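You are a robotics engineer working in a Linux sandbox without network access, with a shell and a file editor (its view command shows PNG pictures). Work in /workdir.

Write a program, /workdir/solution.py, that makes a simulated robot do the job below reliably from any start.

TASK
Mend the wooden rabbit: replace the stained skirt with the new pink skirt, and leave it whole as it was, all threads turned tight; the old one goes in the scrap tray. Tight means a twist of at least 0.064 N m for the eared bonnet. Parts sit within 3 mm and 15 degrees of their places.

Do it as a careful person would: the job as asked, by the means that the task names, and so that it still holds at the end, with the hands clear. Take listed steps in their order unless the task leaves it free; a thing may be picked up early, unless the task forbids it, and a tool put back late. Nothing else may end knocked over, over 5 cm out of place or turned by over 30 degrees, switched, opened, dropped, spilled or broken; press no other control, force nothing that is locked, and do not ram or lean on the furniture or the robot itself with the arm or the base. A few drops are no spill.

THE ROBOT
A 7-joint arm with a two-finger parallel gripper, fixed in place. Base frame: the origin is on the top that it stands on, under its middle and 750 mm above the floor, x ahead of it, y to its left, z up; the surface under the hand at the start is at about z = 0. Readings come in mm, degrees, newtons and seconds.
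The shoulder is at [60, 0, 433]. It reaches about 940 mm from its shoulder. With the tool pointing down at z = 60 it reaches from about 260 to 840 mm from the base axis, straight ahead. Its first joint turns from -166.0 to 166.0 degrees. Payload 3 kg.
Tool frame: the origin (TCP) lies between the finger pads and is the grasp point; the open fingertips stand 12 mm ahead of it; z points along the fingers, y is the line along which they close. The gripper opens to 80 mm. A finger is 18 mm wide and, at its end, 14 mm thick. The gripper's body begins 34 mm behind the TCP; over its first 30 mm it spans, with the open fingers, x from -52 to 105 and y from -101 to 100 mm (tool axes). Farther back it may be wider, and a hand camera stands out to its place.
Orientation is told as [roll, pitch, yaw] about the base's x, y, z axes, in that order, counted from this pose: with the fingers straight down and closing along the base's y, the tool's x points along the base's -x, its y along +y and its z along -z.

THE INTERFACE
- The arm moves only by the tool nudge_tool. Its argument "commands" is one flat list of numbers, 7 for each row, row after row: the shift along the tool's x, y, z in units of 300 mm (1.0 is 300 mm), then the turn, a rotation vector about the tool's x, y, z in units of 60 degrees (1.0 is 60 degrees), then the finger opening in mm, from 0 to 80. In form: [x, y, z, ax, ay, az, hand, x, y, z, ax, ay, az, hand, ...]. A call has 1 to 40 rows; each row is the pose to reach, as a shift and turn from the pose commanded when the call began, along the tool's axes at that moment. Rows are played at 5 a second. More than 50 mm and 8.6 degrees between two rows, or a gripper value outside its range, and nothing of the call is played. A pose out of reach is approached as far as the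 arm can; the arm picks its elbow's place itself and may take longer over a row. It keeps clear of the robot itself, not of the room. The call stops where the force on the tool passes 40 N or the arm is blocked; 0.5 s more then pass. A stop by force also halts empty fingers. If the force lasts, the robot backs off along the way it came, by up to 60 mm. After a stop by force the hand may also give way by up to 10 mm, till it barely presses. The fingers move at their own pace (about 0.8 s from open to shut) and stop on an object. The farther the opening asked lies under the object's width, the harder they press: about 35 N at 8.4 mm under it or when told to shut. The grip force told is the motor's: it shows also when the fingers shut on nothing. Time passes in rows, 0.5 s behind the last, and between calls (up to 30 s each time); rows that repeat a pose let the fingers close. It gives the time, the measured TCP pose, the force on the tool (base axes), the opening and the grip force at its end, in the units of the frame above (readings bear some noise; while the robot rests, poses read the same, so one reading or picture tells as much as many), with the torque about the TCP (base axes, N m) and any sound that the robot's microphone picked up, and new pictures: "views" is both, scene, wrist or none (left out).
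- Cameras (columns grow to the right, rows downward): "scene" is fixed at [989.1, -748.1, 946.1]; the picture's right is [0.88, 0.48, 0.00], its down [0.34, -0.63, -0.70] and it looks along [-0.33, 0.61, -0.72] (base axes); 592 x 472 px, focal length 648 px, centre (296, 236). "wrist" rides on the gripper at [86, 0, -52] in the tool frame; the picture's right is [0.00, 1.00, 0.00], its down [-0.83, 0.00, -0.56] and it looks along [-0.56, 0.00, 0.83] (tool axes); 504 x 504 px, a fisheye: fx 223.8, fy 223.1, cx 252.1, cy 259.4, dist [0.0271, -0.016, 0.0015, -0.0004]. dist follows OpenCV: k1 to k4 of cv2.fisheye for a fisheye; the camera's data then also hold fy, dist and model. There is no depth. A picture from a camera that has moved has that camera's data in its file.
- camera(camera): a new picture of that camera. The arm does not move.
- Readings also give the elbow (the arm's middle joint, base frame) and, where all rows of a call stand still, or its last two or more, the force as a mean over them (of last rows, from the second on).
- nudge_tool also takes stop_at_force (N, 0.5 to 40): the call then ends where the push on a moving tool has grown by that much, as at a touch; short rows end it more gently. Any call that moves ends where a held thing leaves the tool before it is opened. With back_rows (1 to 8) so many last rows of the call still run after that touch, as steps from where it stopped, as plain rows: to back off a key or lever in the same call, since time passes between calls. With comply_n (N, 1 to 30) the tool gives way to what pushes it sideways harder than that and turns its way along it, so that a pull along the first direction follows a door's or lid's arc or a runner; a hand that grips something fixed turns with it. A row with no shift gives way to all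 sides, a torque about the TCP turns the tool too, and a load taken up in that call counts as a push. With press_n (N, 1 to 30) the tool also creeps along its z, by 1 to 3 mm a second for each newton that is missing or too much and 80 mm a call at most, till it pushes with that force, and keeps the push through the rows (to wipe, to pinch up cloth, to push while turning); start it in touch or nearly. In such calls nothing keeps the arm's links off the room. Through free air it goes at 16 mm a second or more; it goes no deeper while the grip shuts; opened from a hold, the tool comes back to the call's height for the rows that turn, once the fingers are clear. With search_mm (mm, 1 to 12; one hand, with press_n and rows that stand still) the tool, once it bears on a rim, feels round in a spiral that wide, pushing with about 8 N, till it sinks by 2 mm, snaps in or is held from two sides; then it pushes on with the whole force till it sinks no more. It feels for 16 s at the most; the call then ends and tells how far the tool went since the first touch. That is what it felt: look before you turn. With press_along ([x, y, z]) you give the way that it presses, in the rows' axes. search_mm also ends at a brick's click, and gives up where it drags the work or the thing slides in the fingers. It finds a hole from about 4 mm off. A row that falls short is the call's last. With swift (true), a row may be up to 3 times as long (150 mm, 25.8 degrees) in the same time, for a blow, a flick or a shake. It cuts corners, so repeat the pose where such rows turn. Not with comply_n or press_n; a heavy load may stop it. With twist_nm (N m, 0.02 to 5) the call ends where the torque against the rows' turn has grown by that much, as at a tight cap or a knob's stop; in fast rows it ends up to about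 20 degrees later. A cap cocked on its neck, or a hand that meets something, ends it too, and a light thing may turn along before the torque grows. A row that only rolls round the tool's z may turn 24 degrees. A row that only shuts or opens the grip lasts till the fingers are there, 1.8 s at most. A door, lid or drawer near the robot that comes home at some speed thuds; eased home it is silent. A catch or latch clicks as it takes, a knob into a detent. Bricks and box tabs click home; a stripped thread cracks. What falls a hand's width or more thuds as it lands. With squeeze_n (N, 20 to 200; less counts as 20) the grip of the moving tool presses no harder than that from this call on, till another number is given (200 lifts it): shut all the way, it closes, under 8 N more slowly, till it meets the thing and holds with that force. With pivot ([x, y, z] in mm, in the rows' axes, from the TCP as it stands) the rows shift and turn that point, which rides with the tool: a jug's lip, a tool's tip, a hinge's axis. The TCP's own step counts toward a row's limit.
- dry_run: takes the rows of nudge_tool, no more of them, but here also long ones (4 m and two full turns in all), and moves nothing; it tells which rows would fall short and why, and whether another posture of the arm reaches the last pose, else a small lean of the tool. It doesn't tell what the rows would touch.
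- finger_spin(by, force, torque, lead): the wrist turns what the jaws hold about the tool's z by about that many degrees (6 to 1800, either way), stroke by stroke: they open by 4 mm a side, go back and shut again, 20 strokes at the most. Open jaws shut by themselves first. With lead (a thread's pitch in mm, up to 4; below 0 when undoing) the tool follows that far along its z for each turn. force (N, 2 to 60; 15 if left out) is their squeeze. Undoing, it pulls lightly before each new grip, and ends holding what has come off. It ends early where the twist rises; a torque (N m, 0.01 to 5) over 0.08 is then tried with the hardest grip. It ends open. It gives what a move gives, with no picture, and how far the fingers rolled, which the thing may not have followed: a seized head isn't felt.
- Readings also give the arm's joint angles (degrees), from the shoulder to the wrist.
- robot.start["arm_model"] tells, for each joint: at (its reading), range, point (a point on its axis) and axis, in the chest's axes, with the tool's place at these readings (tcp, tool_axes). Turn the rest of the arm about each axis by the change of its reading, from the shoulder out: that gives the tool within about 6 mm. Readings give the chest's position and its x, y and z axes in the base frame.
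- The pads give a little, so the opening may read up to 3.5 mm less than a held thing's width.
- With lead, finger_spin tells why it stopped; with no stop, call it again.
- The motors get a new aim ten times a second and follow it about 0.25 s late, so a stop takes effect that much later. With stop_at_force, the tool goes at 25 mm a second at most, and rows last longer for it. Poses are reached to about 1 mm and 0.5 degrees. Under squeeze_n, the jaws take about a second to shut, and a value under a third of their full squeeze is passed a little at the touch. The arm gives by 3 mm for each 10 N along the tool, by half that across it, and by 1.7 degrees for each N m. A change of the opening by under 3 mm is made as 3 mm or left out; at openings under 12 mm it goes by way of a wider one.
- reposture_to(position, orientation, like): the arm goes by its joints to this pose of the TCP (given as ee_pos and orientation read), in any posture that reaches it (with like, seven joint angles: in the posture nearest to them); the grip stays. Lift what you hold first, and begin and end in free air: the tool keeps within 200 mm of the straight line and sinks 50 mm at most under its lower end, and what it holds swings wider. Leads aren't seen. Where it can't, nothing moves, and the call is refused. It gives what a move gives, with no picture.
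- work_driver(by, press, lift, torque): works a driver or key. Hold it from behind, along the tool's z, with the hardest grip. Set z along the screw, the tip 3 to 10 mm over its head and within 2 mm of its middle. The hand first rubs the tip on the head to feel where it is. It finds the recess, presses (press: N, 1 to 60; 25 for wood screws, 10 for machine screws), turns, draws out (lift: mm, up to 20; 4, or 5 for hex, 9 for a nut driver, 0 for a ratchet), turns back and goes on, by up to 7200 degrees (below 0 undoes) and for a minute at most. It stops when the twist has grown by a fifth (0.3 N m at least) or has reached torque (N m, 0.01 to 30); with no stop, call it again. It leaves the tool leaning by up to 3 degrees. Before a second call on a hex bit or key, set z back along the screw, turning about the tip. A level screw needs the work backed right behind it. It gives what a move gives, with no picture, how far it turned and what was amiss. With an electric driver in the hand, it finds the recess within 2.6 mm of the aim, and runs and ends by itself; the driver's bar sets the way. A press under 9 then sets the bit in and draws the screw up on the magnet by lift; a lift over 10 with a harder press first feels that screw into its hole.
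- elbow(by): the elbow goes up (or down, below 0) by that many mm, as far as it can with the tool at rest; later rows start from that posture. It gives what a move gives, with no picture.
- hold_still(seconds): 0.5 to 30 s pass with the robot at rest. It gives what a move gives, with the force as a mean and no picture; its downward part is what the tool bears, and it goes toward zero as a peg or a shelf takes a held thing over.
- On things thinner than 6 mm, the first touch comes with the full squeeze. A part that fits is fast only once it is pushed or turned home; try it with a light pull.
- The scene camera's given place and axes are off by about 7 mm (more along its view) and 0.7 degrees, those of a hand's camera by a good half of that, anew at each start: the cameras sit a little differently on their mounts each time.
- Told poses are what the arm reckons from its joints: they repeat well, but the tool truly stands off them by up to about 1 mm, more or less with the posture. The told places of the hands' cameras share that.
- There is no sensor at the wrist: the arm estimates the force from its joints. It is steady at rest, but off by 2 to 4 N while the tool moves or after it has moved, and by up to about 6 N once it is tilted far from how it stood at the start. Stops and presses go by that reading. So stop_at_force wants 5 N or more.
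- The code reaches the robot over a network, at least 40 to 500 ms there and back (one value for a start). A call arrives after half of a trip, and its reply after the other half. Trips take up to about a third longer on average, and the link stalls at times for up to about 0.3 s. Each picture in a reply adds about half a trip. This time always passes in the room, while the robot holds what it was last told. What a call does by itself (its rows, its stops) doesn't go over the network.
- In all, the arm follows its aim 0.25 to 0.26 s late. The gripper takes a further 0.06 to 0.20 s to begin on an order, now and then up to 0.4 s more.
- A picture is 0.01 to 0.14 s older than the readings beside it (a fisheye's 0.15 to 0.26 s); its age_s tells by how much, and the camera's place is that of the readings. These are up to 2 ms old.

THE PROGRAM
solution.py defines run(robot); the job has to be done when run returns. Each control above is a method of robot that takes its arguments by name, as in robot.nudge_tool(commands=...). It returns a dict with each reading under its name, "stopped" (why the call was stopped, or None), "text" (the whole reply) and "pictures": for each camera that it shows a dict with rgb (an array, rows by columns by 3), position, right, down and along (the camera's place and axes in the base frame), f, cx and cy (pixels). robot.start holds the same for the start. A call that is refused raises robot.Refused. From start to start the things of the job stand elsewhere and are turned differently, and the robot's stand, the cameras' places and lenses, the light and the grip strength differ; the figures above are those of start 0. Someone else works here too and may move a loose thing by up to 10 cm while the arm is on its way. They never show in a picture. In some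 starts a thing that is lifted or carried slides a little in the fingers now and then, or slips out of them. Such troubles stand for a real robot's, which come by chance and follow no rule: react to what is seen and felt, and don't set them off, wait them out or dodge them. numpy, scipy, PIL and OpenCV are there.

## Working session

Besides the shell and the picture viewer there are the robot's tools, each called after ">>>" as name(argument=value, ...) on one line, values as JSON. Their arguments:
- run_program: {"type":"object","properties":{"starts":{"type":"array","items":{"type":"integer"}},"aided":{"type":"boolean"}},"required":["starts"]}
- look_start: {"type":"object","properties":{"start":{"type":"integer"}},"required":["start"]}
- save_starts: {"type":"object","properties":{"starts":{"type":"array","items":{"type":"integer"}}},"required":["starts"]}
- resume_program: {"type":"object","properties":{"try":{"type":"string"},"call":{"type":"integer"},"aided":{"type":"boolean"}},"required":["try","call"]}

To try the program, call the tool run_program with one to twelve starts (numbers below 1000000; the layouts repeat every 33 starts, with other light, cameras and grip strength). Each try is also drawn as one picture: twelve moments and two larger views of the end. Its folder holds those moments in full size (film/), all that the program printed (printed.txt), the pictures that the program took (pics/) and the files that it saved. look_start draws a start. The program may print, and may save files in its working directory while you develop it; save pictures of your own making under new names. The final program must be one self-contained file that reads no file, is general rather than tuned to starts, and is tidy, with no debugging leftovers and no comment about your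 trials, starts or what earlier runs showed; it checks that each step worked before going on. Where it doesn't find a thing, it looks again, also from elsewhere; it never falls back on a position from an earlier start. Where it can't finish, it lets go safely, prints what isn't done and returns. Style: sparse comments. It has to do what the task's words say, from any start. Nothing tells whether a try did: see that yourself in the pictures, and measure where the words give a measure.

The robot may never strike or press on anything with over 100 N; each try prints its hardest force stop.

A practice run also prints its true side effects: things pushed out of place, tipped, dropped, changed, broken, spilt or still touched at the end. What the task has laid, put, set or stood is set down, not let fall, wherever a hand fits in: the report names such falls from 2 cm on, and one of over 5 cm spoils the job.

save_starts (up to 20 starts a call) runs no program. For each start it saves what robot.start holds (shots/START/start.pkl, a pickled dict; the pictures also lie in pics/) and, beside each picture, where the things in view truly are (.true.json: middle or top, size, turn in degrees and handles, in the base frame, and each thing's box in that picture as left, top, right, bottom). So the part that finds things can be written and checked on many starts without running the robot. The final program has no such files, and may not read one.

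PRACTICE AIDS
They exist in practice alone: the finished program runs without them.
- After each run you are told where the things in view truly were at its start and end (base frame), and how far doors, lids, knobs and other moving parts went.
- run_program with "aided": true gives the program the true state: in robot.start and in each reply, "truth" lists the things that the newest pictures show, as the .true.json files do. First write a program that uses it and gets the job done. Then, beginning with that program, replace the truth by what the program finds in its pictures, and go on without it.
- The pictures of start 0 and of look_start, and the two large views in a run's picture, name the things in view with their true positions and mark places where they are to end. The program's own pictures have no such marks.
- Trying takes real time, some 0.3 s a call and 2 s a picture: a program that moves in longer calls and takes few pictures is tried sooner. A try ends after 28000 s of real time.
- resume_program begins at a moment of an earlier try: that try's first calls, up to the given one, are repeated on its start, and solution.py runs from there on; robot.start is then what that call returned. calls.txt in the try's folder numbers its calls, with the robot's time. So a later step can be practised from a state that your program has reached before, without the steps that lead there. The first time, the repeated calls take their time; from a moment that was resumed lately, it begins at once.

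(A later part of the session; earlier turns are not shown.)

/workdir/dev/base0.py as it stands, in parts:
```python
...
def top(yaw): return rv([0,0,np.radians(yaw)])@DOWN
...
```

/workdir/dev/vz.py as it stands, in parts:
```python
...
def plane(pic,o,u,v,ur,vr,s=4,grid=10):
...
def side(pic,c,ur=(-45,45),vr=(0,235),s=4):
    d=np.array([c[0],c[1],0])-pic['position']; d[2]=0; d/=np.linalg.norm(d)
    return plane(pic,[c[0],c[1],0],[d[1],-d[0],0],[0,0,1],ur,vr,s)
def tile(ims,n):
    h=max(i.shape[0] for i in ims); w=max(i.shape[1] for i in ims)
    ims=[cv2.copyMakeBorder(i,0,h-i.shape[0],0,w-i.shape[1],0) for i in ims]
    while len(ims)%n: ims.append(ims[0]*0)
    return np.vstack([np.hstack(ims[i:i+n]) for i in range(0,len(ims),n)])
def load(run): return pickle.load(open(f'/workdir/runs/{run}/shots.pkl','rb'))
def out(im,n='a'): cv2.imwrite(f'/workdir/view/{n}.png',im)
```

>>> resume_program(try="005_start0", call=37, aided=true)

```text
start 0: the program ran to its end; ended at 251 s after 60 calls; force stops 0; side effects: none; picture: runs/012_start0/film.png
truly, at the start (base frame, mm): rabbit stand middle [641.0, -31.0, 86.0], turned 39.0 degrees; pink skirt middle [700.0, -213.0, 25.0], turned 13.0 degrees; blue bodice middle [644.0, -34.0, 91.0], turned 39.0 degrees; ruff collar middle [641.0, -31.0, 115.0], turned 39.0 degrees; wooden rabbit head middle [644.0, -34.0, 140.0], turned 39.0 degrees; eared bonnet middle [641.0, -31.0, 194.0], turned 39.0 degrees; stained skirt middle [641.0, -31.0, 47.0], turned 39.0 degrees; scrap tray top [660.0, 125.0, 4.0], turned 90.0 degrees; doll ear middle [269.0, -163.0, 224.0], turned to 0.1 degrees (shut -60.0, open 60.0); ball of yarn middle [379.0, 67.0, 104.0], turned -70.0 degrees; ball of yarn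 middle [448.0, 1.0, 49.0], turned -83.0 degrees; ball of yarn middle [337.0, -14.0, 53.0], turned 110.0 degrees; doll ear middle [195.0, -161.0, 224.0], turned to 0.1 degrees (shut -60.0, open 60.0); wicker basket middle [390.0, 70.0, 43.0], turned -82.0 degrees; far doll arm middle [297.0, -209.0, 67.0], turned to 0.0 degrees (shut -40.0, open 170.0); ball of yarn middle [427.0, 153.0, 55.0], turned 99.0 degrees
truly, at the end (base frame, mm): rabbit stand middle [640.0, -31.0, 86.0], turned -20.0 degrees; pink skirt middle [700.0, -213.0, 25.0], turned 13.0 degrees; blue bodice middle [639.0, -35.0, 91.0], turned -20.0 degrees; ruff collar middle [640.0, -31.0, 115.0], turned -20.0 degrees; wooden rabbit head middle [639.0, -35.0, 140.0], turned -20.0 degrees; eared bonnet middle [640.0, -31.0, 194.0], turned 50.0 degrees; stained skirt middle [640.0, -31.0, 47.0], turned -20.0 degrees; scrap tray top [660.0, 125.0, 4.0], turned 90.0 degrees; pink ribbon roll middle [351.0, -336.0, 19.0], turned -90.0 degrees; lace roll middle [335.0, -299.0, 18.0], turned -90.0 degrees; grey ribbon roll middle [310.0, -285.0, 20.0], turned -90.0 degrees; far doll arm middle [297.0, -209.0, 67.0], turned to 0.0 degrees (shut -40.0, open 170.0); ball of yarn middle [448.0, 1.0, 49.0], turned -83.0 degrees; pincushion middle [339.0, -466.0, 17.0], turned -90.0 degrees; doll leg middle [261.0, -364.0, 21.0], turned to -0.1 degrees (shut -12.0, open 85.0); framed magnet board middle [405.0, -571.0, 64.0], turned -90.0 degrees
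truly, parts that move: doll ear turns from -60 (shut) to 60 (open) degrees: 0.1 at the start, 0.1 to 0.1 on the way, 0.1 at the end; doll ear turns from -60 (shut) to 60 (open) degrees: 0.1 at the start, 0.1 to 0.1 on the way, 0.1 at the end; far doll arm turns from -40 (shut) to 170 (open) degrees: 0 at the start, 0 to 0 on the way, 0 at the end; doll ear turns from -60 (shut) to 60 (open) degrees: 0.1 at the start, 0.1 to 0.1 on the way, 0.1 at the end; doll leg turns from -12 (shut) to 85 (open) degrees: -0.1 at the start, -0.1 to -0.1 on the way, -0.1 at the end
on [640.0, -32.0, 196.0] 162.0 -71.0 0 st [640.0, -32.0] 39.0 0   []
open p[640.2, -31.5, 202.6] yaw-71 F[-1.4, -1.3, 1.0] Tz-0.05 w50.0 bon [640.0, -32.0, 196.0] 162.0 -71.0 0 st [640.0, -32.0] 39.0 0   []
spun p[640.2, -31.4, 202.8] yaw49 F[-1.1, -1.0, 1.1] Tz0.11 w6.1 bon [640.0, -32.0, 195.0] 162.0 -131.0 0 st [640.0, -32.0] 39.0 0   []
spun p[640.1, -31.4, 202.6] yaw-11 F[-0.8, -1.7, 1.4] Tz0.02 w6.1 bon [640.0, -32.0, 195.0] 162.0 169.0 0 st [640.0, -32.0] 39.0 0   []
spun p[640.1, -31.4, 202.5] yaw-71 F[-0.8, -0.1, 1.1] Tz0.16 w6.1 bon [640.0, -32.0, 195.0] 162.0 109.0 0 st [640.0, -32.0] 39.0 0   []
open p[640.1, -31.4, 202.4] yaw-71 F[-0.4, -0.3, 1.1] Tz0.16 w50.7 bon [640.0, -32.0, 195.0] 162.0 109.0 0 st [640.0, -32.0] 39.0 0   []
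spun p[640.3, -31.2, 202.3] yaw49 F[0.1, -0.6, 0.8] Tz-0.02 w6.1 bon [640.0, -32.0, 195.0] 162.0 49.0 0 st [640.0, -32.0] 39.0 0   []
spun p[640.3, -31.3, 202.2] yaw-11 F[-0.1, -1.1, 1.5] Tz0.04 w6.1 bon [640.0, -32.0, 195.0] 161.0 -11.0 0 st [640.0, -32.0] 39.0 0   []
spun p[640.3, -31.3, 202.0] yaw-71 F[0.0, -1.1, 1.4] Tz0.11 w6.1 bon [640.0, -32.0, 195.0] 161.0 -71.0 0 st [640.0, -32.0] 39.0 0   []
open p[640.3, -31.3, 202.0] yaw-71 F[0.3, -1.2, 1.3] Tz0.09 w50.0 bon [640.0, -32.0, 195.0] 161.0 -71.0 0 st [640.0, -32.0] 39.0 0   []
spun p[640.1, -31.4, 201.6] yaw49 F[-0.8, -0.9, 1.8] Tz0.16 w5.8 bon [640.0, -32.0, 194.0] 161.0 -131.0 0 st [640.0, -32.0] 39.0 0   []
spun p[640.0, -31.2, 201.4] yaw-11 F[-0.2, -1.3, 1.3] Tz0.13 w5.8 bon [640.0, -32.0, 194.0] 161.0 169.0 0 st [640.0, -32.0] 39.0 0   []
spun p[640.1, -31.0, 201.2] yaw-71 F[-0.7, -0.9, 1.3] Tz0.14 w5.8 bon [640.0, -32.0, 194.0] 161.0 109.0 0 st [640.0, -32.0] 39.0 0   []
open p[640.1, -31.0, 201.2] yaw-71 F[-0.5, -1.1, 1.3] Tz0.10 w49.6 bon [640.0, -32.0, 194.0] 161.0 109.0 0 st [640.0, -32.0] 39.0 0   []
spun p[640.0, -31.1, 200.7] yaw49 F[-0.6, 0.0, 1.0] Tz0.27 w6.1 bon [640.0, -31.0, 194.0] 161.0 50.0 0 st [640.0, -31.0] -20.0 0   []
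open p[640.0, -31.2, 200.6] yaw49 F[0.3, -0.7, 0.7] Tz0.13 w50.0 bon [640.0, -31.0, 194.0] 161.0 50.0 0 st [640.0, -31.0] -20.0 0   []
table touch dip 20 [599.7, -280.1, 33.4] [-0.1, 70.0, -120.2] [0.8, -3.7, 1.4]
table touch dip 30 [600.3, -280.7, 22.9] [0.0, 60.1, -119.7] [0.8, -2.4, 2.2]
table touch dip 34 [600.4, -279.6, 18.3] [0.4, 56.0, -120.0] [0.2, -2.1, 2.4]
table touch dip 45 [600.2, -279.6, 15.1] [-0.4, 45.1, -120.2] [0.3, -1.4, 1.6]
table touch dip 60 [600.2, -280.3, 15.2] [0.3, 29.8, -120.0] [-0.7, -2.0, 2.6]
```

```bash
cd /workdir; head -22 runs/012_start0/printed.txt
```

```text
over p[640.1, -31.7, 214.4] yaw109 F[-0.5, -0.4, 1.0] Tz0.05 w6.1 bon [640.0, -32.0, 207.0] 174.0 109.0 0 st [640.0, -32.0] 39.0 0   []
on p[640.5, -31.7, 204.6] yaw109 F[-0.5, -1.0, 0.9] Tz0.12 w6.1 bon [640.0, -32.0, 197.0] 164.0 109.0 0 st [640.0, -32.0] 39.0 0 stopped in row 11: the force on the tool  []
spun p[639.6, -31.6, 204.2] yaw49 F[-0.2, -0.7, 2.7] Tz-0.03 w6.1 bon [640.0, -32.0, 197.0] 164.0 49.0 0 st [640.0, -32.0] 39.0 0   []
spun p[639.4, -31.1, 204.1] yaw-11 F[-0.7, -0.8, 1.4] Tz0.08 w6.1 bon [640.0, -32.0, 197.0] 163.0 -11.0 0 st [640.0, -32.0] 39.0 0   []
spun p[639.9, -30.8, 204.0] yaw-71 F[0.1, 0.4, 0.7] Tz0.06 w6.1 bon [640.0, -32.0, 197.0] 163.0 -71.0 0 st [640.0, -32.0] 39.0 0   []
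open p[640.3, -31.5, 204.2] yaw-71 F[-0.1, -0.4, 1.0] Tz-0.09 w50.3 bon [640.0, -32.0, 197.0] 163.0 -71.0 0 st [640.0, -32.0] 39.0 0   []
spun p[640.0, -31.4, 203.6] yaw49 F[-0.2, -1.1, 1.1] Tz-0.08 w6.1 bon [640.0, -32.0, 196.0] 163.0 -131.0 0 st [640.0, -32.0] 39.0 0   []
spun p[639.8, -31.2, 203.4] yaw-11 F[0.3, -0.5, 0.4] Tz0.01 w6.1 bon [640.0, -32.0, 196.0] 163.0 169.0 0 st [640.0, -32.0] 39.0 0   []
spun p[640.0, -30.9, 203.2] yaw-71 F[-0.6, -0.9, 1.4] Tz0.01 w6.1 bon [640.0, -32.0, 196.0] 163.0 109.0 0 st [640.0, -32.0] 39.0 0   []
open p[640.0, -31.0, 203.2] yaw-71 F[-0.5, -1.2, 1.4] Tz0.02 w50.3 bon [640.0, -32.0, 196.0] 163.0 109.0 0 st [640.0, -32.0] 39.0 0   []
spun p[640.2, -31.3, 202.9] yaw49 F[-1.1, -0.8, 0.6] Tz-0.10 w6.1 bon [640.0, -32.0, 196.0] 163.0 49.0 0 st [640.0, -32.0] 39.0 0   []
spun p[640.3, -31.4, 202.8] yaw-11 F[-0.8, -1.1, 1.0] Tz0.14 w6.1 bon [640.0, -32.0, 196.0] 162.0 -11.0 0 st [640.0, -32.0] 39.0 0   []
spun p[640.2, -31.5, 202.6] yaw-71 F[-1.6, -1.4, 0.9] Tz-0.08 w6.1 bon [640.0, -32.0, 196.0] 162.0 -71.0 0 st [640.0, -32.0] 39.0 0   []
open p[640.2, -31.5, 202.6] yaw-71 F[-1.4, -1.3, 1.0] Tz-0.05 w50.0 bon [640.0, -32.0, 196.0] 162.0 -71.0 0 st [640.0, -32.0] 39.0 0   []
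spun p[640.2, -31.4, 202.8] yaw49 F[-1.1, -1.0, 1.1] Tz0.11 w6.1 bon [640.0, -32.0, 195.0] 162.0 -131.0 0 st [640.0, -32.0] 39.0 0   []
spun p[640.1, -31.4, 202.6] yaw-11 F[-0.8, -1.7, 1.4] Tz0.02 w6.1 bon [640.0, -32.0, 195.0] 162.0 169.0 0 st [640.0, -32.0] 39.0 0   []
spun p[640.1, -31.4, 202.5] yaw-71 F[-0.8, -0.1, 1.1] Tz0.16 w6.1 bon [640.0, -32.0, 195.0] 162.0 109.0 0 st [640.0, -32.0] 39.0 0   []
open p[640.1, -31.4, 202.4] yaw-71 F[-0.4, -0.3, 1.1] Tz0.16 w50.7 bon [640.0, -32.0, 195.0] 162.0 109.0 0 st [640.0, -32.0] 39.0 0   []
spun p[640.3, -31.2, 202.3] yaw49 F[0.1, -0.6, 0.8] Tz-0.02 w6.1 bon [640.0, -32.0, 195.0] 162.0 49.0 0 st [640.0, -32.0] 39.0 0   []
spun p[640.3, -31.3, 202.2] yaw-11 F[-0.1, -1.1, 1.5] Tz0.04 w6.1 bon [640.0, -32.0, 195.0] 161.0 -11.0 0 st [640.0, -32.0] 39.0 0   []
spun p[640.3, -31.3, 202.0] yaw-71 F[0.0, -1.1, 1.4] Tz0.11 w6.1 bon [640.0, -32.0, 195.0] 161.0 -71.0 0 st [640.0, -32.0] 39.0 0   []
open p[640.3, -31.3, 202.0] yaw-71 F[0.3, -1.2, 1.3] Tz0.09 w50.0 bon [640.0, -32.0, 195.0] 161.0 -71.0 0 st [640.0, -32.0] 39.0 0   []
```

```bash
cd /workdir/dev; python3 - <<'E'
from vz import *
ims=[]
for st in (13,15,16,11,6,10):
    d=pickle.load(open(f'/workdir/shots/{st}/start.pkl','rb'))
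    ims.append(plane(d['pictures']['scene'],(0,0,100),(1,0,0),(0,1,0),(-300,300),(-300,300),1.0,50))
out(tile(ims,3))
E
```

```text
(no output)
```

View /workdir/view/a.png

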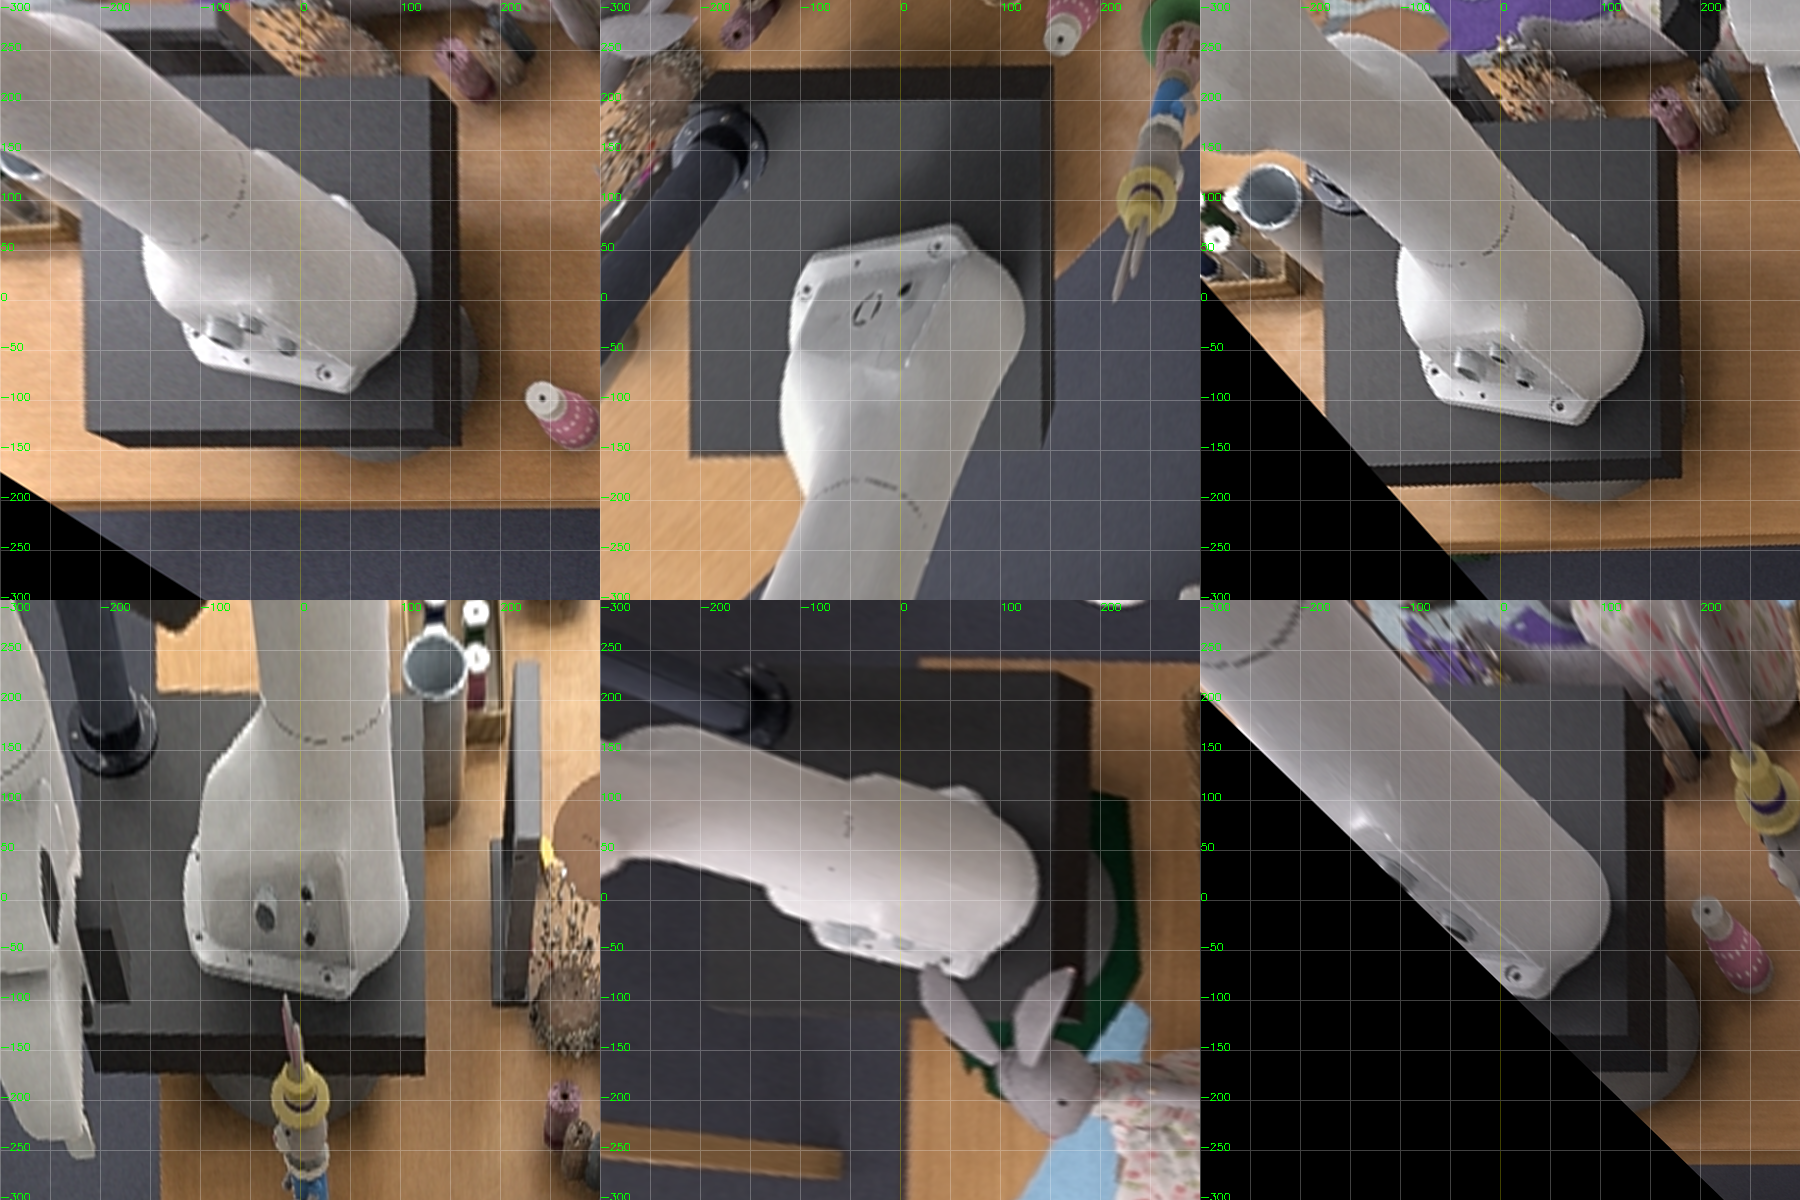

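```bash
mkdir -p /workdir/src; cd /workdir/src; cat > 00_head.py <<'E'
"""Mend the wooden rabbit: take it apart, swap the stained skirt for the pink one, rebuild it."""
from dataclasses import dataclass, replace

import cv2
import numpy as np
from scipy import ndimage, optimize
from scipy.spatial.transform import Rotation

UP = np.array([0.0, 0.0, 1.0])
DOWN = np.diag([-1.0, 1.0, -1.0])


class Trouble(Exception):
    """A step that did not work out."""


def unit(v):
    return v / np.maximum(np.linalg.norm(v, axis=-1, keepdims=True), 1e-9)


def wrap(angle, period=360):
    return (angle + period / 2) % period - period / 2


def ray(heading):
    h = np.radians(heading)
    return np.stack([np.cos(h), np.sin(h), 0 * h], -1)


def bearing(v):
    return np.degrees(np.arctan2(v[1], v[0]))


def at(p, z):
    return np.array([p[0], p[1], z], float)


def turn(rotvec):
    return Rotation.from_rotvec(rotvec, degrees=True).as_matrix()


def rotvec(R):
    return Rotation.from_matrix(R).as_rotvec(degrees=True)


def aim(heading, dip):
    """Tool axes for fingers that point along a heading, dip degrees below level, camera on top."""
    u, d = ray(heading), np.radians(dip)
    z = u * np.cos(d) - UP * np.sin(d)
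    x = u * np.sin(d) + UP * np.cos(d)
    return np.stack([x, np.cross(z, x), z], -1)
E
cat > 10_kin.py <<'E'


# ---------------------------------------------------------------- the arm's shape and reach

# Spheres (joints before it, x, y, z, radius) with the arm straight up, from the shoulder.
LINK_SPHERES = np.array([
    (0, -30, 0, -270, 95), (0, 0, 0, -170, 70), (1, 0, -30, -80, 65), (1, 0, -65, 0, 65),
    (2, 0, 65, 0, 65), (2, 0, 25, 90, 65), (2, 0, 0, 170, 62), (3, 20, 15, 240, 62),
    (3, 82, 55, 316, 58), (4, 82, -55, 316, 58), (4, 20, -15, 390, 60), (5, 0, 0, 470, 60),
    (5, 0, 40, 530, 50), (5, 0, 75, 590, 38), (5, 0, 80, 640, 42), (5, 0, 80, 700, 52),
    (6, 0, 0, 700, 54), (6, -45, 0, 700, 52), (6, -88, 0, 660, 50), (6, -88, 0, 715, 50),
    (7, -88, 0, 775, 47)], float)
PALM_SPHERES = np.array(
    [(0, y, z, 24) for y in np.linspace(-82, 82, 7) for z in (-54, -82)]
    + [(-41, 0, -57, 17), (-41, 0, -76, 17), (93, 0, -63, 21), (60, 0, -82, 12),
       (-14, -66, -116, 24), (14, -66, -116, 24)], float)


def hand_spheres(opening):
    half = opening / 2
    fingers = [(0, s * (half + y), z, r) for s in (-1, 1) for y, z, r in ((7, 3, 11), (9, -11, 12), (15, -25, 13))]
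    return np.vstack([PALM_SPHERES, fingers])


class Kinematics:
    """Works on many postures at once; angles in degrees."""

    def __init__(self, start):
        model = start["arm_model"]
        axes, origin = np.array(start["chest axes"]).T, np.array(start["chest position"])
        self.limits = np.array(model["range"])
        self.points = np.array(model["point"]) @ axes.T + origin
        self.axes = unit(np.array(model["axis"]) @ axes.T)
        self.tcp, self.tool = axes @ model["tcp"] + origin, axes @ np.array(model["tool_axes"]).T
        tcp, tool, points, axes = self.forward(-np.array([model["at"]]))
        self.tcp, self.tool, self.points, self.axes = tcp[0], tool[0], points[0], axes[0]
        self.shoulder = self.points[1]

    def frames(self, q):
        R, t = [np.tile(np.eye(3), (len(q), 1, 1))], [np.zeros((len(q), 3))]
        for axis, point, angle in zip(self.axes, self.points, np.radians(q).T):
            K = np.cross(np.eye(3), axis)
            Q = np.eye(3) + np.sin(angle)[:, None, None] * K + (1 - np.cos(angle))[:, None, None] * (K @ K)
            R.append(R[-1] @ Q)
            t.append(t[-1] + (R[-2] - R[-1]) @ point)
        return np.stack(R, 1), np.stack(t, 1)

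    def forward(self, q):
        R, t = self.frames(q)
        points = np.einsum("njab,jb->nja", R[:, :7], self.points) + t[:, :7]
        axes = np.einsum("njab,jb->nja", R[:, :7], self.axes)
        return R[:, 7] @ self.tcp + t[:, 7], R[:, 7] @ self.tool, points, axes

    def margin(self, q):
        return np.minimum(q - self.limits[:, 0], self.limits[:, 1] - q).min(-1)

    def inverse(self, p, R, q, steps=12, settle=0):
        """Postures near q that reach the poses; the first `settle` steps also leave the joint limits."""
        q = np.array(q, float)
        low, high = self.limits.T
        for i in range(settle + steps + 1):
            tcp, tool, points, axes = self.forward(q)
            miss = np.hstack([(p - tcp) / 300, np.radians(rotvec(R @ tool.transpose(0, 2, 1)))])
            if i == settle + steps:
                return q, np.linalg.norm(miss, axis=1) < 0.004
            J = np.concatenate([np.cross(axes, tcp[:, None] - points) / 300, axes], 2)
            Jt = J.transpose(0, 2, 1)
            away = np.zeros_like(q)
            if i < settle:
                away = 0.6 * (np.exp((low - q) / 18) - np.exp((q - high) / 18))
                away[:, 2] -= q[:, 2] / 900
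            rest = miss[..., None] - Jt @ away[..., None]
            step = (J @ np.linalg.solve(Jt @ J + 5e-4 * np.eye(6), rest))[..., 0] + away
            step *= np.minimum(1, 0.4 / np.maximum(np.abs(step).max(1, keepdims=True), 1e-9))
            q = np.clip(q + np.degrees(step), low, high)

    def seeds(self, p):
        """A few first guesses for each place: elbow above, and swung to either side."""
        shapes = np.array([(0, 30, 0, 120, 0, 45, 0), (-25, 50, 15, 110, 90, 70, 25), (25, 50, -15, 110, -90, 70, -25),
                           (-60, 50, 50, 150, 60, 100, -60), (60, 50, -50, 150, -60, 100, -30),
                           (0, 30, 0, 120, 0, 45, -150)], float)
        q = np.tile(shapes, (len(p), 1, 1))
        q[..., 0] += bearing((p - self.shoulder).T)[:, None]
        return np.clip(q, *self.limits.T)

    def spheres(self, q, opening):
        R, t = self.frames(q)
        link = LINK_SPHERES[:, 0].astype(int)
        hand = hand_spheres(opening)
        links = np.einsum("nsab,sb->nsa", R[:, link], LINK_SPHERES[:, 1:4] + self.shoulder) + t[:, link]
        hands = (hand[:, :3] @ self.tool.T + self.tcp) @ R[:, 7].transpose(0, 2, 1) + t[:, 7, None]
        return np.concatenate([links, hands], 1), np.r_[LINK_SPHERES[:, 4], hand[:, 3]]

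    @staticmethod
    def self_gap(centres, radii):
        gaps = np.linalg.norm(centres[:, :7, None] - centres[:, None, 13:], axis=-1)
        return (gaps - radii[:7, None] - radii[13:]).min((1, 2))
E
cd ../dev; cat > lib.py <<'E'
import glob,pickle,json,time,sys
_src=''.join(open(f).read() for f in sorted(glob.glob('/workdir/src/*.py')))
open('/workdir/dev/sol.py','w').write(_src)
sys.path.insert(0,'/workdir/dev')
from sol import *
import sol
def start(s): return pickle.load(open(f'/workdir/shots/{s}/start.pkl','rb'))
def true0(s):
    T={}
    for c in ['scene','wrist']:
        for t in json.load(open(f'/workdir/shots/{s}/pics/000_{c}.true.json'))['things']: T.setdefault(t['name'],t)
    return T
E
python3 - <<'E'
from lib import *
np.set_printoptions(linewidth=200,suppress=True,precision=0)
for s in [0,31,7,8,10,11,13,15,16,30]:
    K=Kinematics(start(s)); T=true0(s); c=np.array(T['rabbit stand']['centre']); face=T['rabbit stand']['yaw']-90
    print('start',s,'c',c[:2],'face',face)
    H=np.arange(-180,180,15.)
    for name,cc,z,dip in [('top',c,200,90),('45',c,100,45),('20',c,44,20),('20hi',c,215,33),('pink33',T['pink skirt']['centre'],22,33),('pink90',T['pink skirt']['centre'],22,90)]:
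        p=np.tile(at(cc,z),(len(H),1)); q0=K.seeds(p); n=q0.shape[1]
        t=time.time()
        q,ok=K.inverse(np.repeat(p,n,0),np.repeat(aim(H,dip),n,0),q0.reshape(-1,7),15,40)
        C,r=K.spheres(q,80); g=K.self_gap(C,r)
        m=np.where(ok&(g>10)&((C[:,2:21,2]-r[2:21]).min(1)>20),K.margin(q),-1).reshape(-1,n)
        print('  %7s'%name,' '.join('%3d'%v if v>=0 else '  .' for v in m.max(1)),'%.2f'%(time.time()-t))
print('         ',' '.join('%3d'%(h%360) for h in H))
E
```

```text
start 0 c [641. -31.] face -51.0
      top  53  53  53  53  53  53  53  54  54  54  54  55  51  34  26  21  29  36  55  55  54  54  54  53 0.08
       45  34  36  39  42  46  50  53  56  57  54  31  13   8  19  40  56  57  55  52  49  45  41  37  35 0.07
       20   .   .   .   .  21  29  35  39  43  44  28  11   3  18  36  44  41  38  33  26  16   .   .   . 0.07
     20hi  32  35  41  47  53  59  64  55  49  46  31   9   2  17  41  47  51  59  62  57  51  45  38  33 0.07
   pink33   .   .   .   .  16  26  31  35  37  29   3   .  15  38  36  34  29  22   2   .   .   .   .   . 0.07
   pink90  37  37  37  37  37  37  37  37  37  37  36  35  32  21  15  26  34  35  37  37  38  37  37  38 0.07
start 31 c [ 731. -128.] face -30.0
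      top  58  58  58  58  58  58  58  58  58  58  57  49  34  25  15  20  29  38  54  58  58  58  58  58 0.07
       45   .   .   .  19  31  38  43  46  48  49  34  20  24  45  49  48  45  41  35  27   .   .   .   . 0.07
       20   .   .   .   .   .  13  25  31  35  37  19   0   7  29  37  34  29  21   .   .   .   .   .   . 0.08
     20hi   .   .   .   .  37  47  54  59  62  52  27  10  15  38  62  61  57  51  43  31   .   .   .   . 0.08
   pink33   .   .   .   .   .  21  29  34  37  40  32   7   .   8  33  40  37  34  29  21   .   .   .   . 0.07
   pink90  41  41  41  41  41  41  41  41  41  41  41  40  39  36  27  16  27  36  38  40  41  41  41  41 0.07
start 7 c [408. -72.] face -82.0
      top   9   9   9   9   9  12  15  16  16  16  16  16  16  17  16  17  16  16  16  16  16  16  16  14 0.07
       45  45  43  41  37  34  30  26  23  21  18   7   .   .  17  20  22  24  28  32  37  40  43  45  45 0.07
       20  41  42  43  45  47  46  40  34  30  26  23  20  21  24  28  32  38  44  48  46  44  42  41  41 0.07
     20hi  50  48  44  39  33  26  20  14   9   5   3   .   3  10  19  12  17  24  30  37  42  46  49  50 0.07
   pink33  47  47  47  48  49  46  42  37  33  30  26  24  14  13  23  26  29  32  37  41  46  49  49  48 0.07
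   pink90  18  18  18  18  18  33  33  33  33  33  33  34  34  34  34  34  35  34  34  34  34  33  33  18 0.07
start 8 c [332. -31.] face -106.0
      top   1   1   0   0   .   .   4   8   8   7   .   .   7   2   7   7   7   7   7   7   3   1   1   1 0.06
       45  30  29  28  25  22  19  16  13  11   9   6   .   .   .   8  11  18  16  19  23  26  28  29  30 0.06
       20  47  47  48  46  42  38  32  28  23  20   .   .   .   .  19  23  27  33  38  42  47  48  47  47 0.06
     20hi  34  32  30  26  21  15   9   4   .   .   .   .   .   .   .  16   3  11  17  21  26  30  32  34 0.06
   pink33  40  42  43  42  42  40  38  35  31  28  24  21  18   .   .   .   .  18  21  24  28  31  35  38 0.06
   pink90  25   4   4   4   4  23  24  24  24  25  25  25  25  26  27  26  26  25  25  25  26  27  26  25 0.06
start 10 c [342.  -2.] face -126.0
      top   2   2   2   1   0   .   1   7   7   7   .   .   .   6   4   6   6   6   6   6   4   4   3   3 0.06
       45  31  31  30  28  25  22  18  15  13  11   8   .   .   .   8  11  13  15  19  23  26  28  30  31 0.06
       20  46  47  47  48  45  41  35  30  26  22  19   .   .   .  19  22  26  31  36  41  46  48  47  47 0.06
     20hi  35  35  32  29  24  19  13   7   1   .   .   .   .   .   .  13   8   9  15  20  25  30  33  35 0.06
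   pink33  24  25  24  23  24  23  22  21  19   .   .   .   .   .   .   .   .   .   .   .  19  21  22  24 0.06
   pink90   .   .   .   .   .   .   .   .   .   .   .   9   9  10  11  10   .   .   .   .   .   .   .   . 0.06
start 11 c [  28. -265.] face -158.0
      top   1   5   7   8   .   .   9   1   7   7   7   7   7   7   1   .   .   .   .   .   .   .   .   . 0.06
       45  15  12  10   8   .   .   .   .   6   9  12  15  19  22  25  27  28  29  28  27  26  24  21  18 0.06
       20  31  27  23  19   .   .   .   .   .  22  27  32  37  42  46  48  47  47  47  48  48  45  41  36 0.06
     20hi   8   2   .   .   .   .   .   .   .  15   3  10  16  20  25  28  31  32  32  31  28  24  20  14 0.06
   pink33  48  49  45  29   9   .   3  21  39  47  48  45  43  40  37  35  33  32  33  35  37  40  43  46 0.06
   pink90  40  40  40  41  41  42  42  38  34  47  48  48  48  48  47  47  47  47  46  46  45  43  42  40 0.06
start 13 c [405.  10.] face -129.0
      top  13   8   8   8   8   8  12  14  14  14  14  14  14  14  15  15  15  14  14  14  14  14  14  14 0.06
       45  43  43  41  39  35  31  28  24  21  19  17   5   .   1  16  19  21  23  27  31  35  39  41  43 0.06
       20  41  42  43  44  46  48  44  38  33  28  24  21   .  21  23  27  32  37  43  48  47  45  43  42 0.06
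     20hi  48  48  45  41  36  30  24  17  11   7   3   2   .   1  11  19  10  16  23  29  35  41  45  47 0.06
   pink33  28  28  26  25  22  20  17   .   .   .   .   .   .   .   .  18  21  23  26  28  29  30  29  29 0.06
   pink90  12  13  14  14  14  14  14  14  14  16  15  15  14  14  14  15  15  15  15  14  14  14   .   . 0.06
start 15 c [269. 188.] face -38.0
      top   3   3   2   2   2   1   1   0   .   2   8   7   7   .   .   .   4   6   6   6   6   6   6   4 0.06
       45  29  30  31  31  31  29  27  24  21  18  15  12  10   7   .   .   .   9  11  21  16  19  23  26 0.06
       20  48  47  47  46  47  48  48  44  40  34  30  25  21   .   .   .   .  19  23  27  32  37  42  47 0.06
     20hi  30  33  35  35  34  32  28  23  18  12   6   0   .   .   .   .   .   .  15   6  10  16  21  26 0.06
   pink33  33  36  38  39  40  40  39  38  36  33  30  26  23  20   .   .   .   .   .  17  20  22  26  29 0.06
   pink90  24  24  24   1   1   1   1  21  22  22  22  22  23  23  23  23  25  24  24  24  24  24  24  24 0.06
start 16 c [434.  36.] face -81.0
      top  19  13  13  13  13  13  13  19  19  19  20  20  20  20  20  20  20  20  20  20  19  19  19  19 0.06
       45  49  49  48  45  41  37  33  29  26  24  22  10   .   .  15  22  24  26  31  35  39  43  46  48 0.06
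       20  39  39  40  41  44  46  48  43  38  33  28  25  22  23  26  29  34  39  46  48  45  43  41  39 0.06
     20hi  55  55  52  48  43  37  31  24  17  13   9   7   .   .   8  21  14  19  26  33  39  45  50  53 0.06
   pink33  41  40  39  38  35  32  29  26  22  20   .   .   .   .   .  18  21  24  28  31  35  37  39  41 0.06
   pink90   2   2   2  22  23  23  23  23  23  23  23  25  25  24  24  24  24  24  25  25  24  23  23   2 0.07
start 30 c [298. -76.] face -100.0
      top   .   .   .   .   .   1   6  10   9   .   .   .   .   .   8   8   9   9   9   .   .   .   .   . 0.07
       45  25  24  22  20  17  14  11   9   7   .   .   .   .   5   7  22  12  15  19  21  24  25  26  25 0.06
       20  48  47  44  40  36  31  27  23  19   .   .   .   .   .  20  24  29  34  38  42  45  48  48  48 0.06
     20hi  28  26  23  18  13   7   2   .   .   .   .   .   .   .  11   6   6  12  17  21  24  27  29  29 0.06
   pink33  36  35  35  34  32  30  27  24  21  18   .   .   .   .   .   .  18  20  23  27  30  32  34  35 0.06
   pink90   .   .  17  18  19  19  19  19  19  19  19  20  21  20  20  20  19  20  20  21  21  19  19  19 0.06
          180 195 210 225 240 255 270 285 300 315 330 345   0  15  30  45  60  75  90 105 120 135 150 165
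```

```bash
cd /workdir; ls; ls src dev runs; cat src/00_head.py; cat src/10_kin.py
```

```text
dev
pics
runs
shots
solution.py
src
start0
view
dev:
base0.py
e1.py
e10.py
e2.py
e3.py
e4.py
e5.py
e6.py
e7.py
e8.py
e9.py
lib.py
sol.py
summ.py
vz.py

runs:
003_start0
004_start0
005_start0
006_start0
007_start0
008_start0
009_start0
010_start0
011_start0
012_start0

src:
00_head.py
10_kin.py
"""Mend the wooden rabbit: take it apart, swap the stained skirt for the pink one, rebuild it."""
from dataclasses import dataclass, replace

import cv2
import numpy as np
from scipy import ndimage, optimize
from scipy.spatial.transform import Rotation

UP = np.array([0.0, 0.0, 1.0])
DOWN = np.diag([-1.0, 1.0, -1.0])


class Trouble(Exception):
    """A step that did not work out."""


def unit(v):
    return v / np.maximum(np.linalg.norm(v, axis=-1, keepdims=True), 1e-9)


def wrap(angle, period=360):
    return (angle + period / 2) % period - period / 2


def ray(heading):
    h = np.radians(heading)
    return np.stack([np.cos(h), np.sin(h), 0 * h], -1)


def bearing(v):
    return np.degrees(np.arctan2(v[1], v[0]))


def at(p, z):
    return np.array([p[0], p[1], z], float)


def turn(rotvec):
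    return Rotation.from_rotvec(rotvec, degrees=True).as_matrix()


def rotvec(R):
    return Rotation.from_matrix(R).as_rotvec(degrees=True)


def aim(heading, dip):
    """Tool axes for fingers that point along a heading, dip degrees below level, camera on top."""
    u, d = ray(heading), np.radians(dip)
    z = u * np.cos(d) - UP * np.sin(d)
    x = u * np.sin(d) + UP * np.cos(d)
    return np.stack([x, np.cross(z, x), z], -1)


# ---------------------------------------------------------------- the arm's shape and reach

# Spheres (joints before it, x, y, z, radius) with the arm straight up, from the shoulder.
LINK_SPHERES = np.array([
    (0, -30, 0, -270, 95), (0, 0, 0, -170, 70), (1, 0, -30, -80, 65), (1, 0, -65, 0, 65),
    (2, 0, 65, 0, 65), (2, 0, 25, 90, 65), (2, 0, 0, 170, 62), (3, 20, 15, 240, 62),
    (3, 82, 55, 316, 58), (4, 82, -55, 316, 58), (4, 20, -15, 390, 60), (5, 0, 0, 470, 60),
    (5, 0, 40, 530, 50), (5, 0, 75, 590, 38), (5, 0, 80, 640, 42), (5, 0, 80, 700, 52),
    (6, 0, 0, 700, 54), (6, -45, 0, 700, 52), (6, -88, 0, 660, 50), (6, -88, 0, 715, 50),
    (7, -88, 0, 775, 47)], float)
PALM_SPHERES = np.array(
    [(0, y, z, 24) for y in np.linspace(-82, 82, 7) for z in (-54, -82)]
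    + [(-41, 0, -57, 17), (-41, 0, -76, 17), (93, 0, -63, 21), (60, 0, -82, 12),
       (-14, -66, -116, 24), (14, -66, -116, 24)], float)


def hand_spheres(opening):
    half = opening / 2
    fingers = [(0, s * (half + y), z, r) for s in (-1, 1) for y, z, r in ((7, 3, 11), (9, -11, 12), (15, -25, 13))]
    return np.vstack([PALM_SPHERES, fingers])


class Kinematics:
    """Works on many postures at once; angles in degrees."""

    def __init__(self, start):
        model = start["arm_model"]
        axes, origin = np.array(start["chest axes"]).T, np.array(start["chest position"])
        self.limits = np.array(model["range"])
        self.points = np.array(model["point"]) @ axes.T + origin
        self.axes = unit(np.array(model["axis"]) @ axes.T)
        self.tcp, self.tool = axes @ model["tcp"] + origin, axes @ np.array(model["tool_axes"]).T
        tcp, tool, points, axes = self.forward(-np.array([model["at"]]))
        self.tcp, self.tool, self.points, self.axes = tcp[0], tool[0], points[0], axes[0]
        self.shoulder = self.points[1]

    def frames(self, q):
        R, t = [np.tile(np.eye(3), (len(q), 1, 1))], [np.zeros((len(q), 3))]
        for axis, point, angle in zip(self.axes, self.points, np.radians(q).T):
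            K = np.cross(np.eye(3), axis)
            Q = np.eye(3) + np.sin(angle)[:, None, None] * K + (1 - np.cos(angle))[:, None, None] * (K @ K)
            R.append(R[-1] @ Q)
            t.append(t[-1] + (R[-2] - R[-1]) @ point)
        return np.stack(R, 1), np.stack(t, 1)

    def forward(self, q):
        R, t = self.frames(q)
        points = np.einsum("njab,jb->nja", R[:, :7], self.points) + t[:, :7]
        axes = np.einsum("njab,jb->nja", R[:, :7], self.axes)
        return R[:, 7] @ self.tcp + t[:, 7], R[:, 7] @ self.tool, points, axes

    def margin(self, q):
        return np.minimum(q - self.limits[:, 0], self.limits[:, 1] - q).min(-1)

    def inverse(self, p, R, q, steps=12, settle=0):
        """Postures near q that reach the poses; the first `settle` steps also leave the joint limits."""
        q = np.array(q, float)
        low, high = self.limits.T
        for i in range(settle + steps + 1):
            tcp, tool, points, axes = self.forward(q)
            miss = np.hstack([(p - tcp) / 300, np.radians(rotvec(R @ tool.transpose(0, 2, 1)))])
            if i == settle + steps:
                return q, np.linalg.norm(miss, axis=1) < 0.004
            J = np.concatenate([np.cross(axes, tcp[:, None] - points) / 300, axes], 2)
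            Jt = J.transpose(0, 2, 1)
            away = np.zeros_like(q)
            if i < settle:
                away = 0.6 * (np.exp((low - q) / 18) - np.exp((q - high) / 18))
                away[:, 2] -= q[:, 2] / 900
            rest = miss[..., None] - Jt @ away[..., None]
            step = (J @ np.linalg.solve(Jt @ J + 5e-4 * np.eye(6), rest))[..., 0] + away
            step *= np.minimum(1, 0.4 / np.maximum(np.abs(step).max(1, keepdims=True), 1e-9))
            q = np.clip(q + np.degrees(step), low, high)

    def seeds(self, p):
        """A few first guesses for each place: elbow above, and swung to either side."""
        shapes = np.array([(0, 30, 0, 120, 0, 45, 0), (-25, 50, 15, 110, 90, 70, 25), (25, 50, -15, 110, -90, 70, -25),
                           (-60, 50, 50, 150, 60, 100, -60), (60, 50, -50, 150, -60, 100, -30),
                           (0, 30, 0, 120, 0, 45, -150)], float)
        q = np.tile(shapes, (len(p), 1, 1))
        q[..., 0] += bearing((p - self.shoulder).T)[:, None]
        return np.clip(q, *self.limits.T)

    def spheres(self, q, opening):
        R, t = self.frames(q)
        link = LINK_SPHERES[:, 0].astype(int)
        hand = hand_spheres(opening)
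        links = np.einsum("nsab,sb->nsa", R[:, link], LINK_SPHERES[:, 1:4] + self.shoulder) + t[:, link]
        hands = (hand[:, :3] @ self.tool.T + self.tcp) @ R[:, 7].transpose(0, 2, 1) + t[:, 7, None]
        return np.concatenate([links, hands], 1), np.r_[LINK_SPHERES[:, 4], hand[:, 3]]

    @staticmethod
    def self_gap(centres, radii):
        gaps = np.linalg.norm(centres[:, :7, None] - centres[:, None, 13:], axis=-1)
        return (gaps - radii[:7, None] - radii[13:]).min((1, 2))
```

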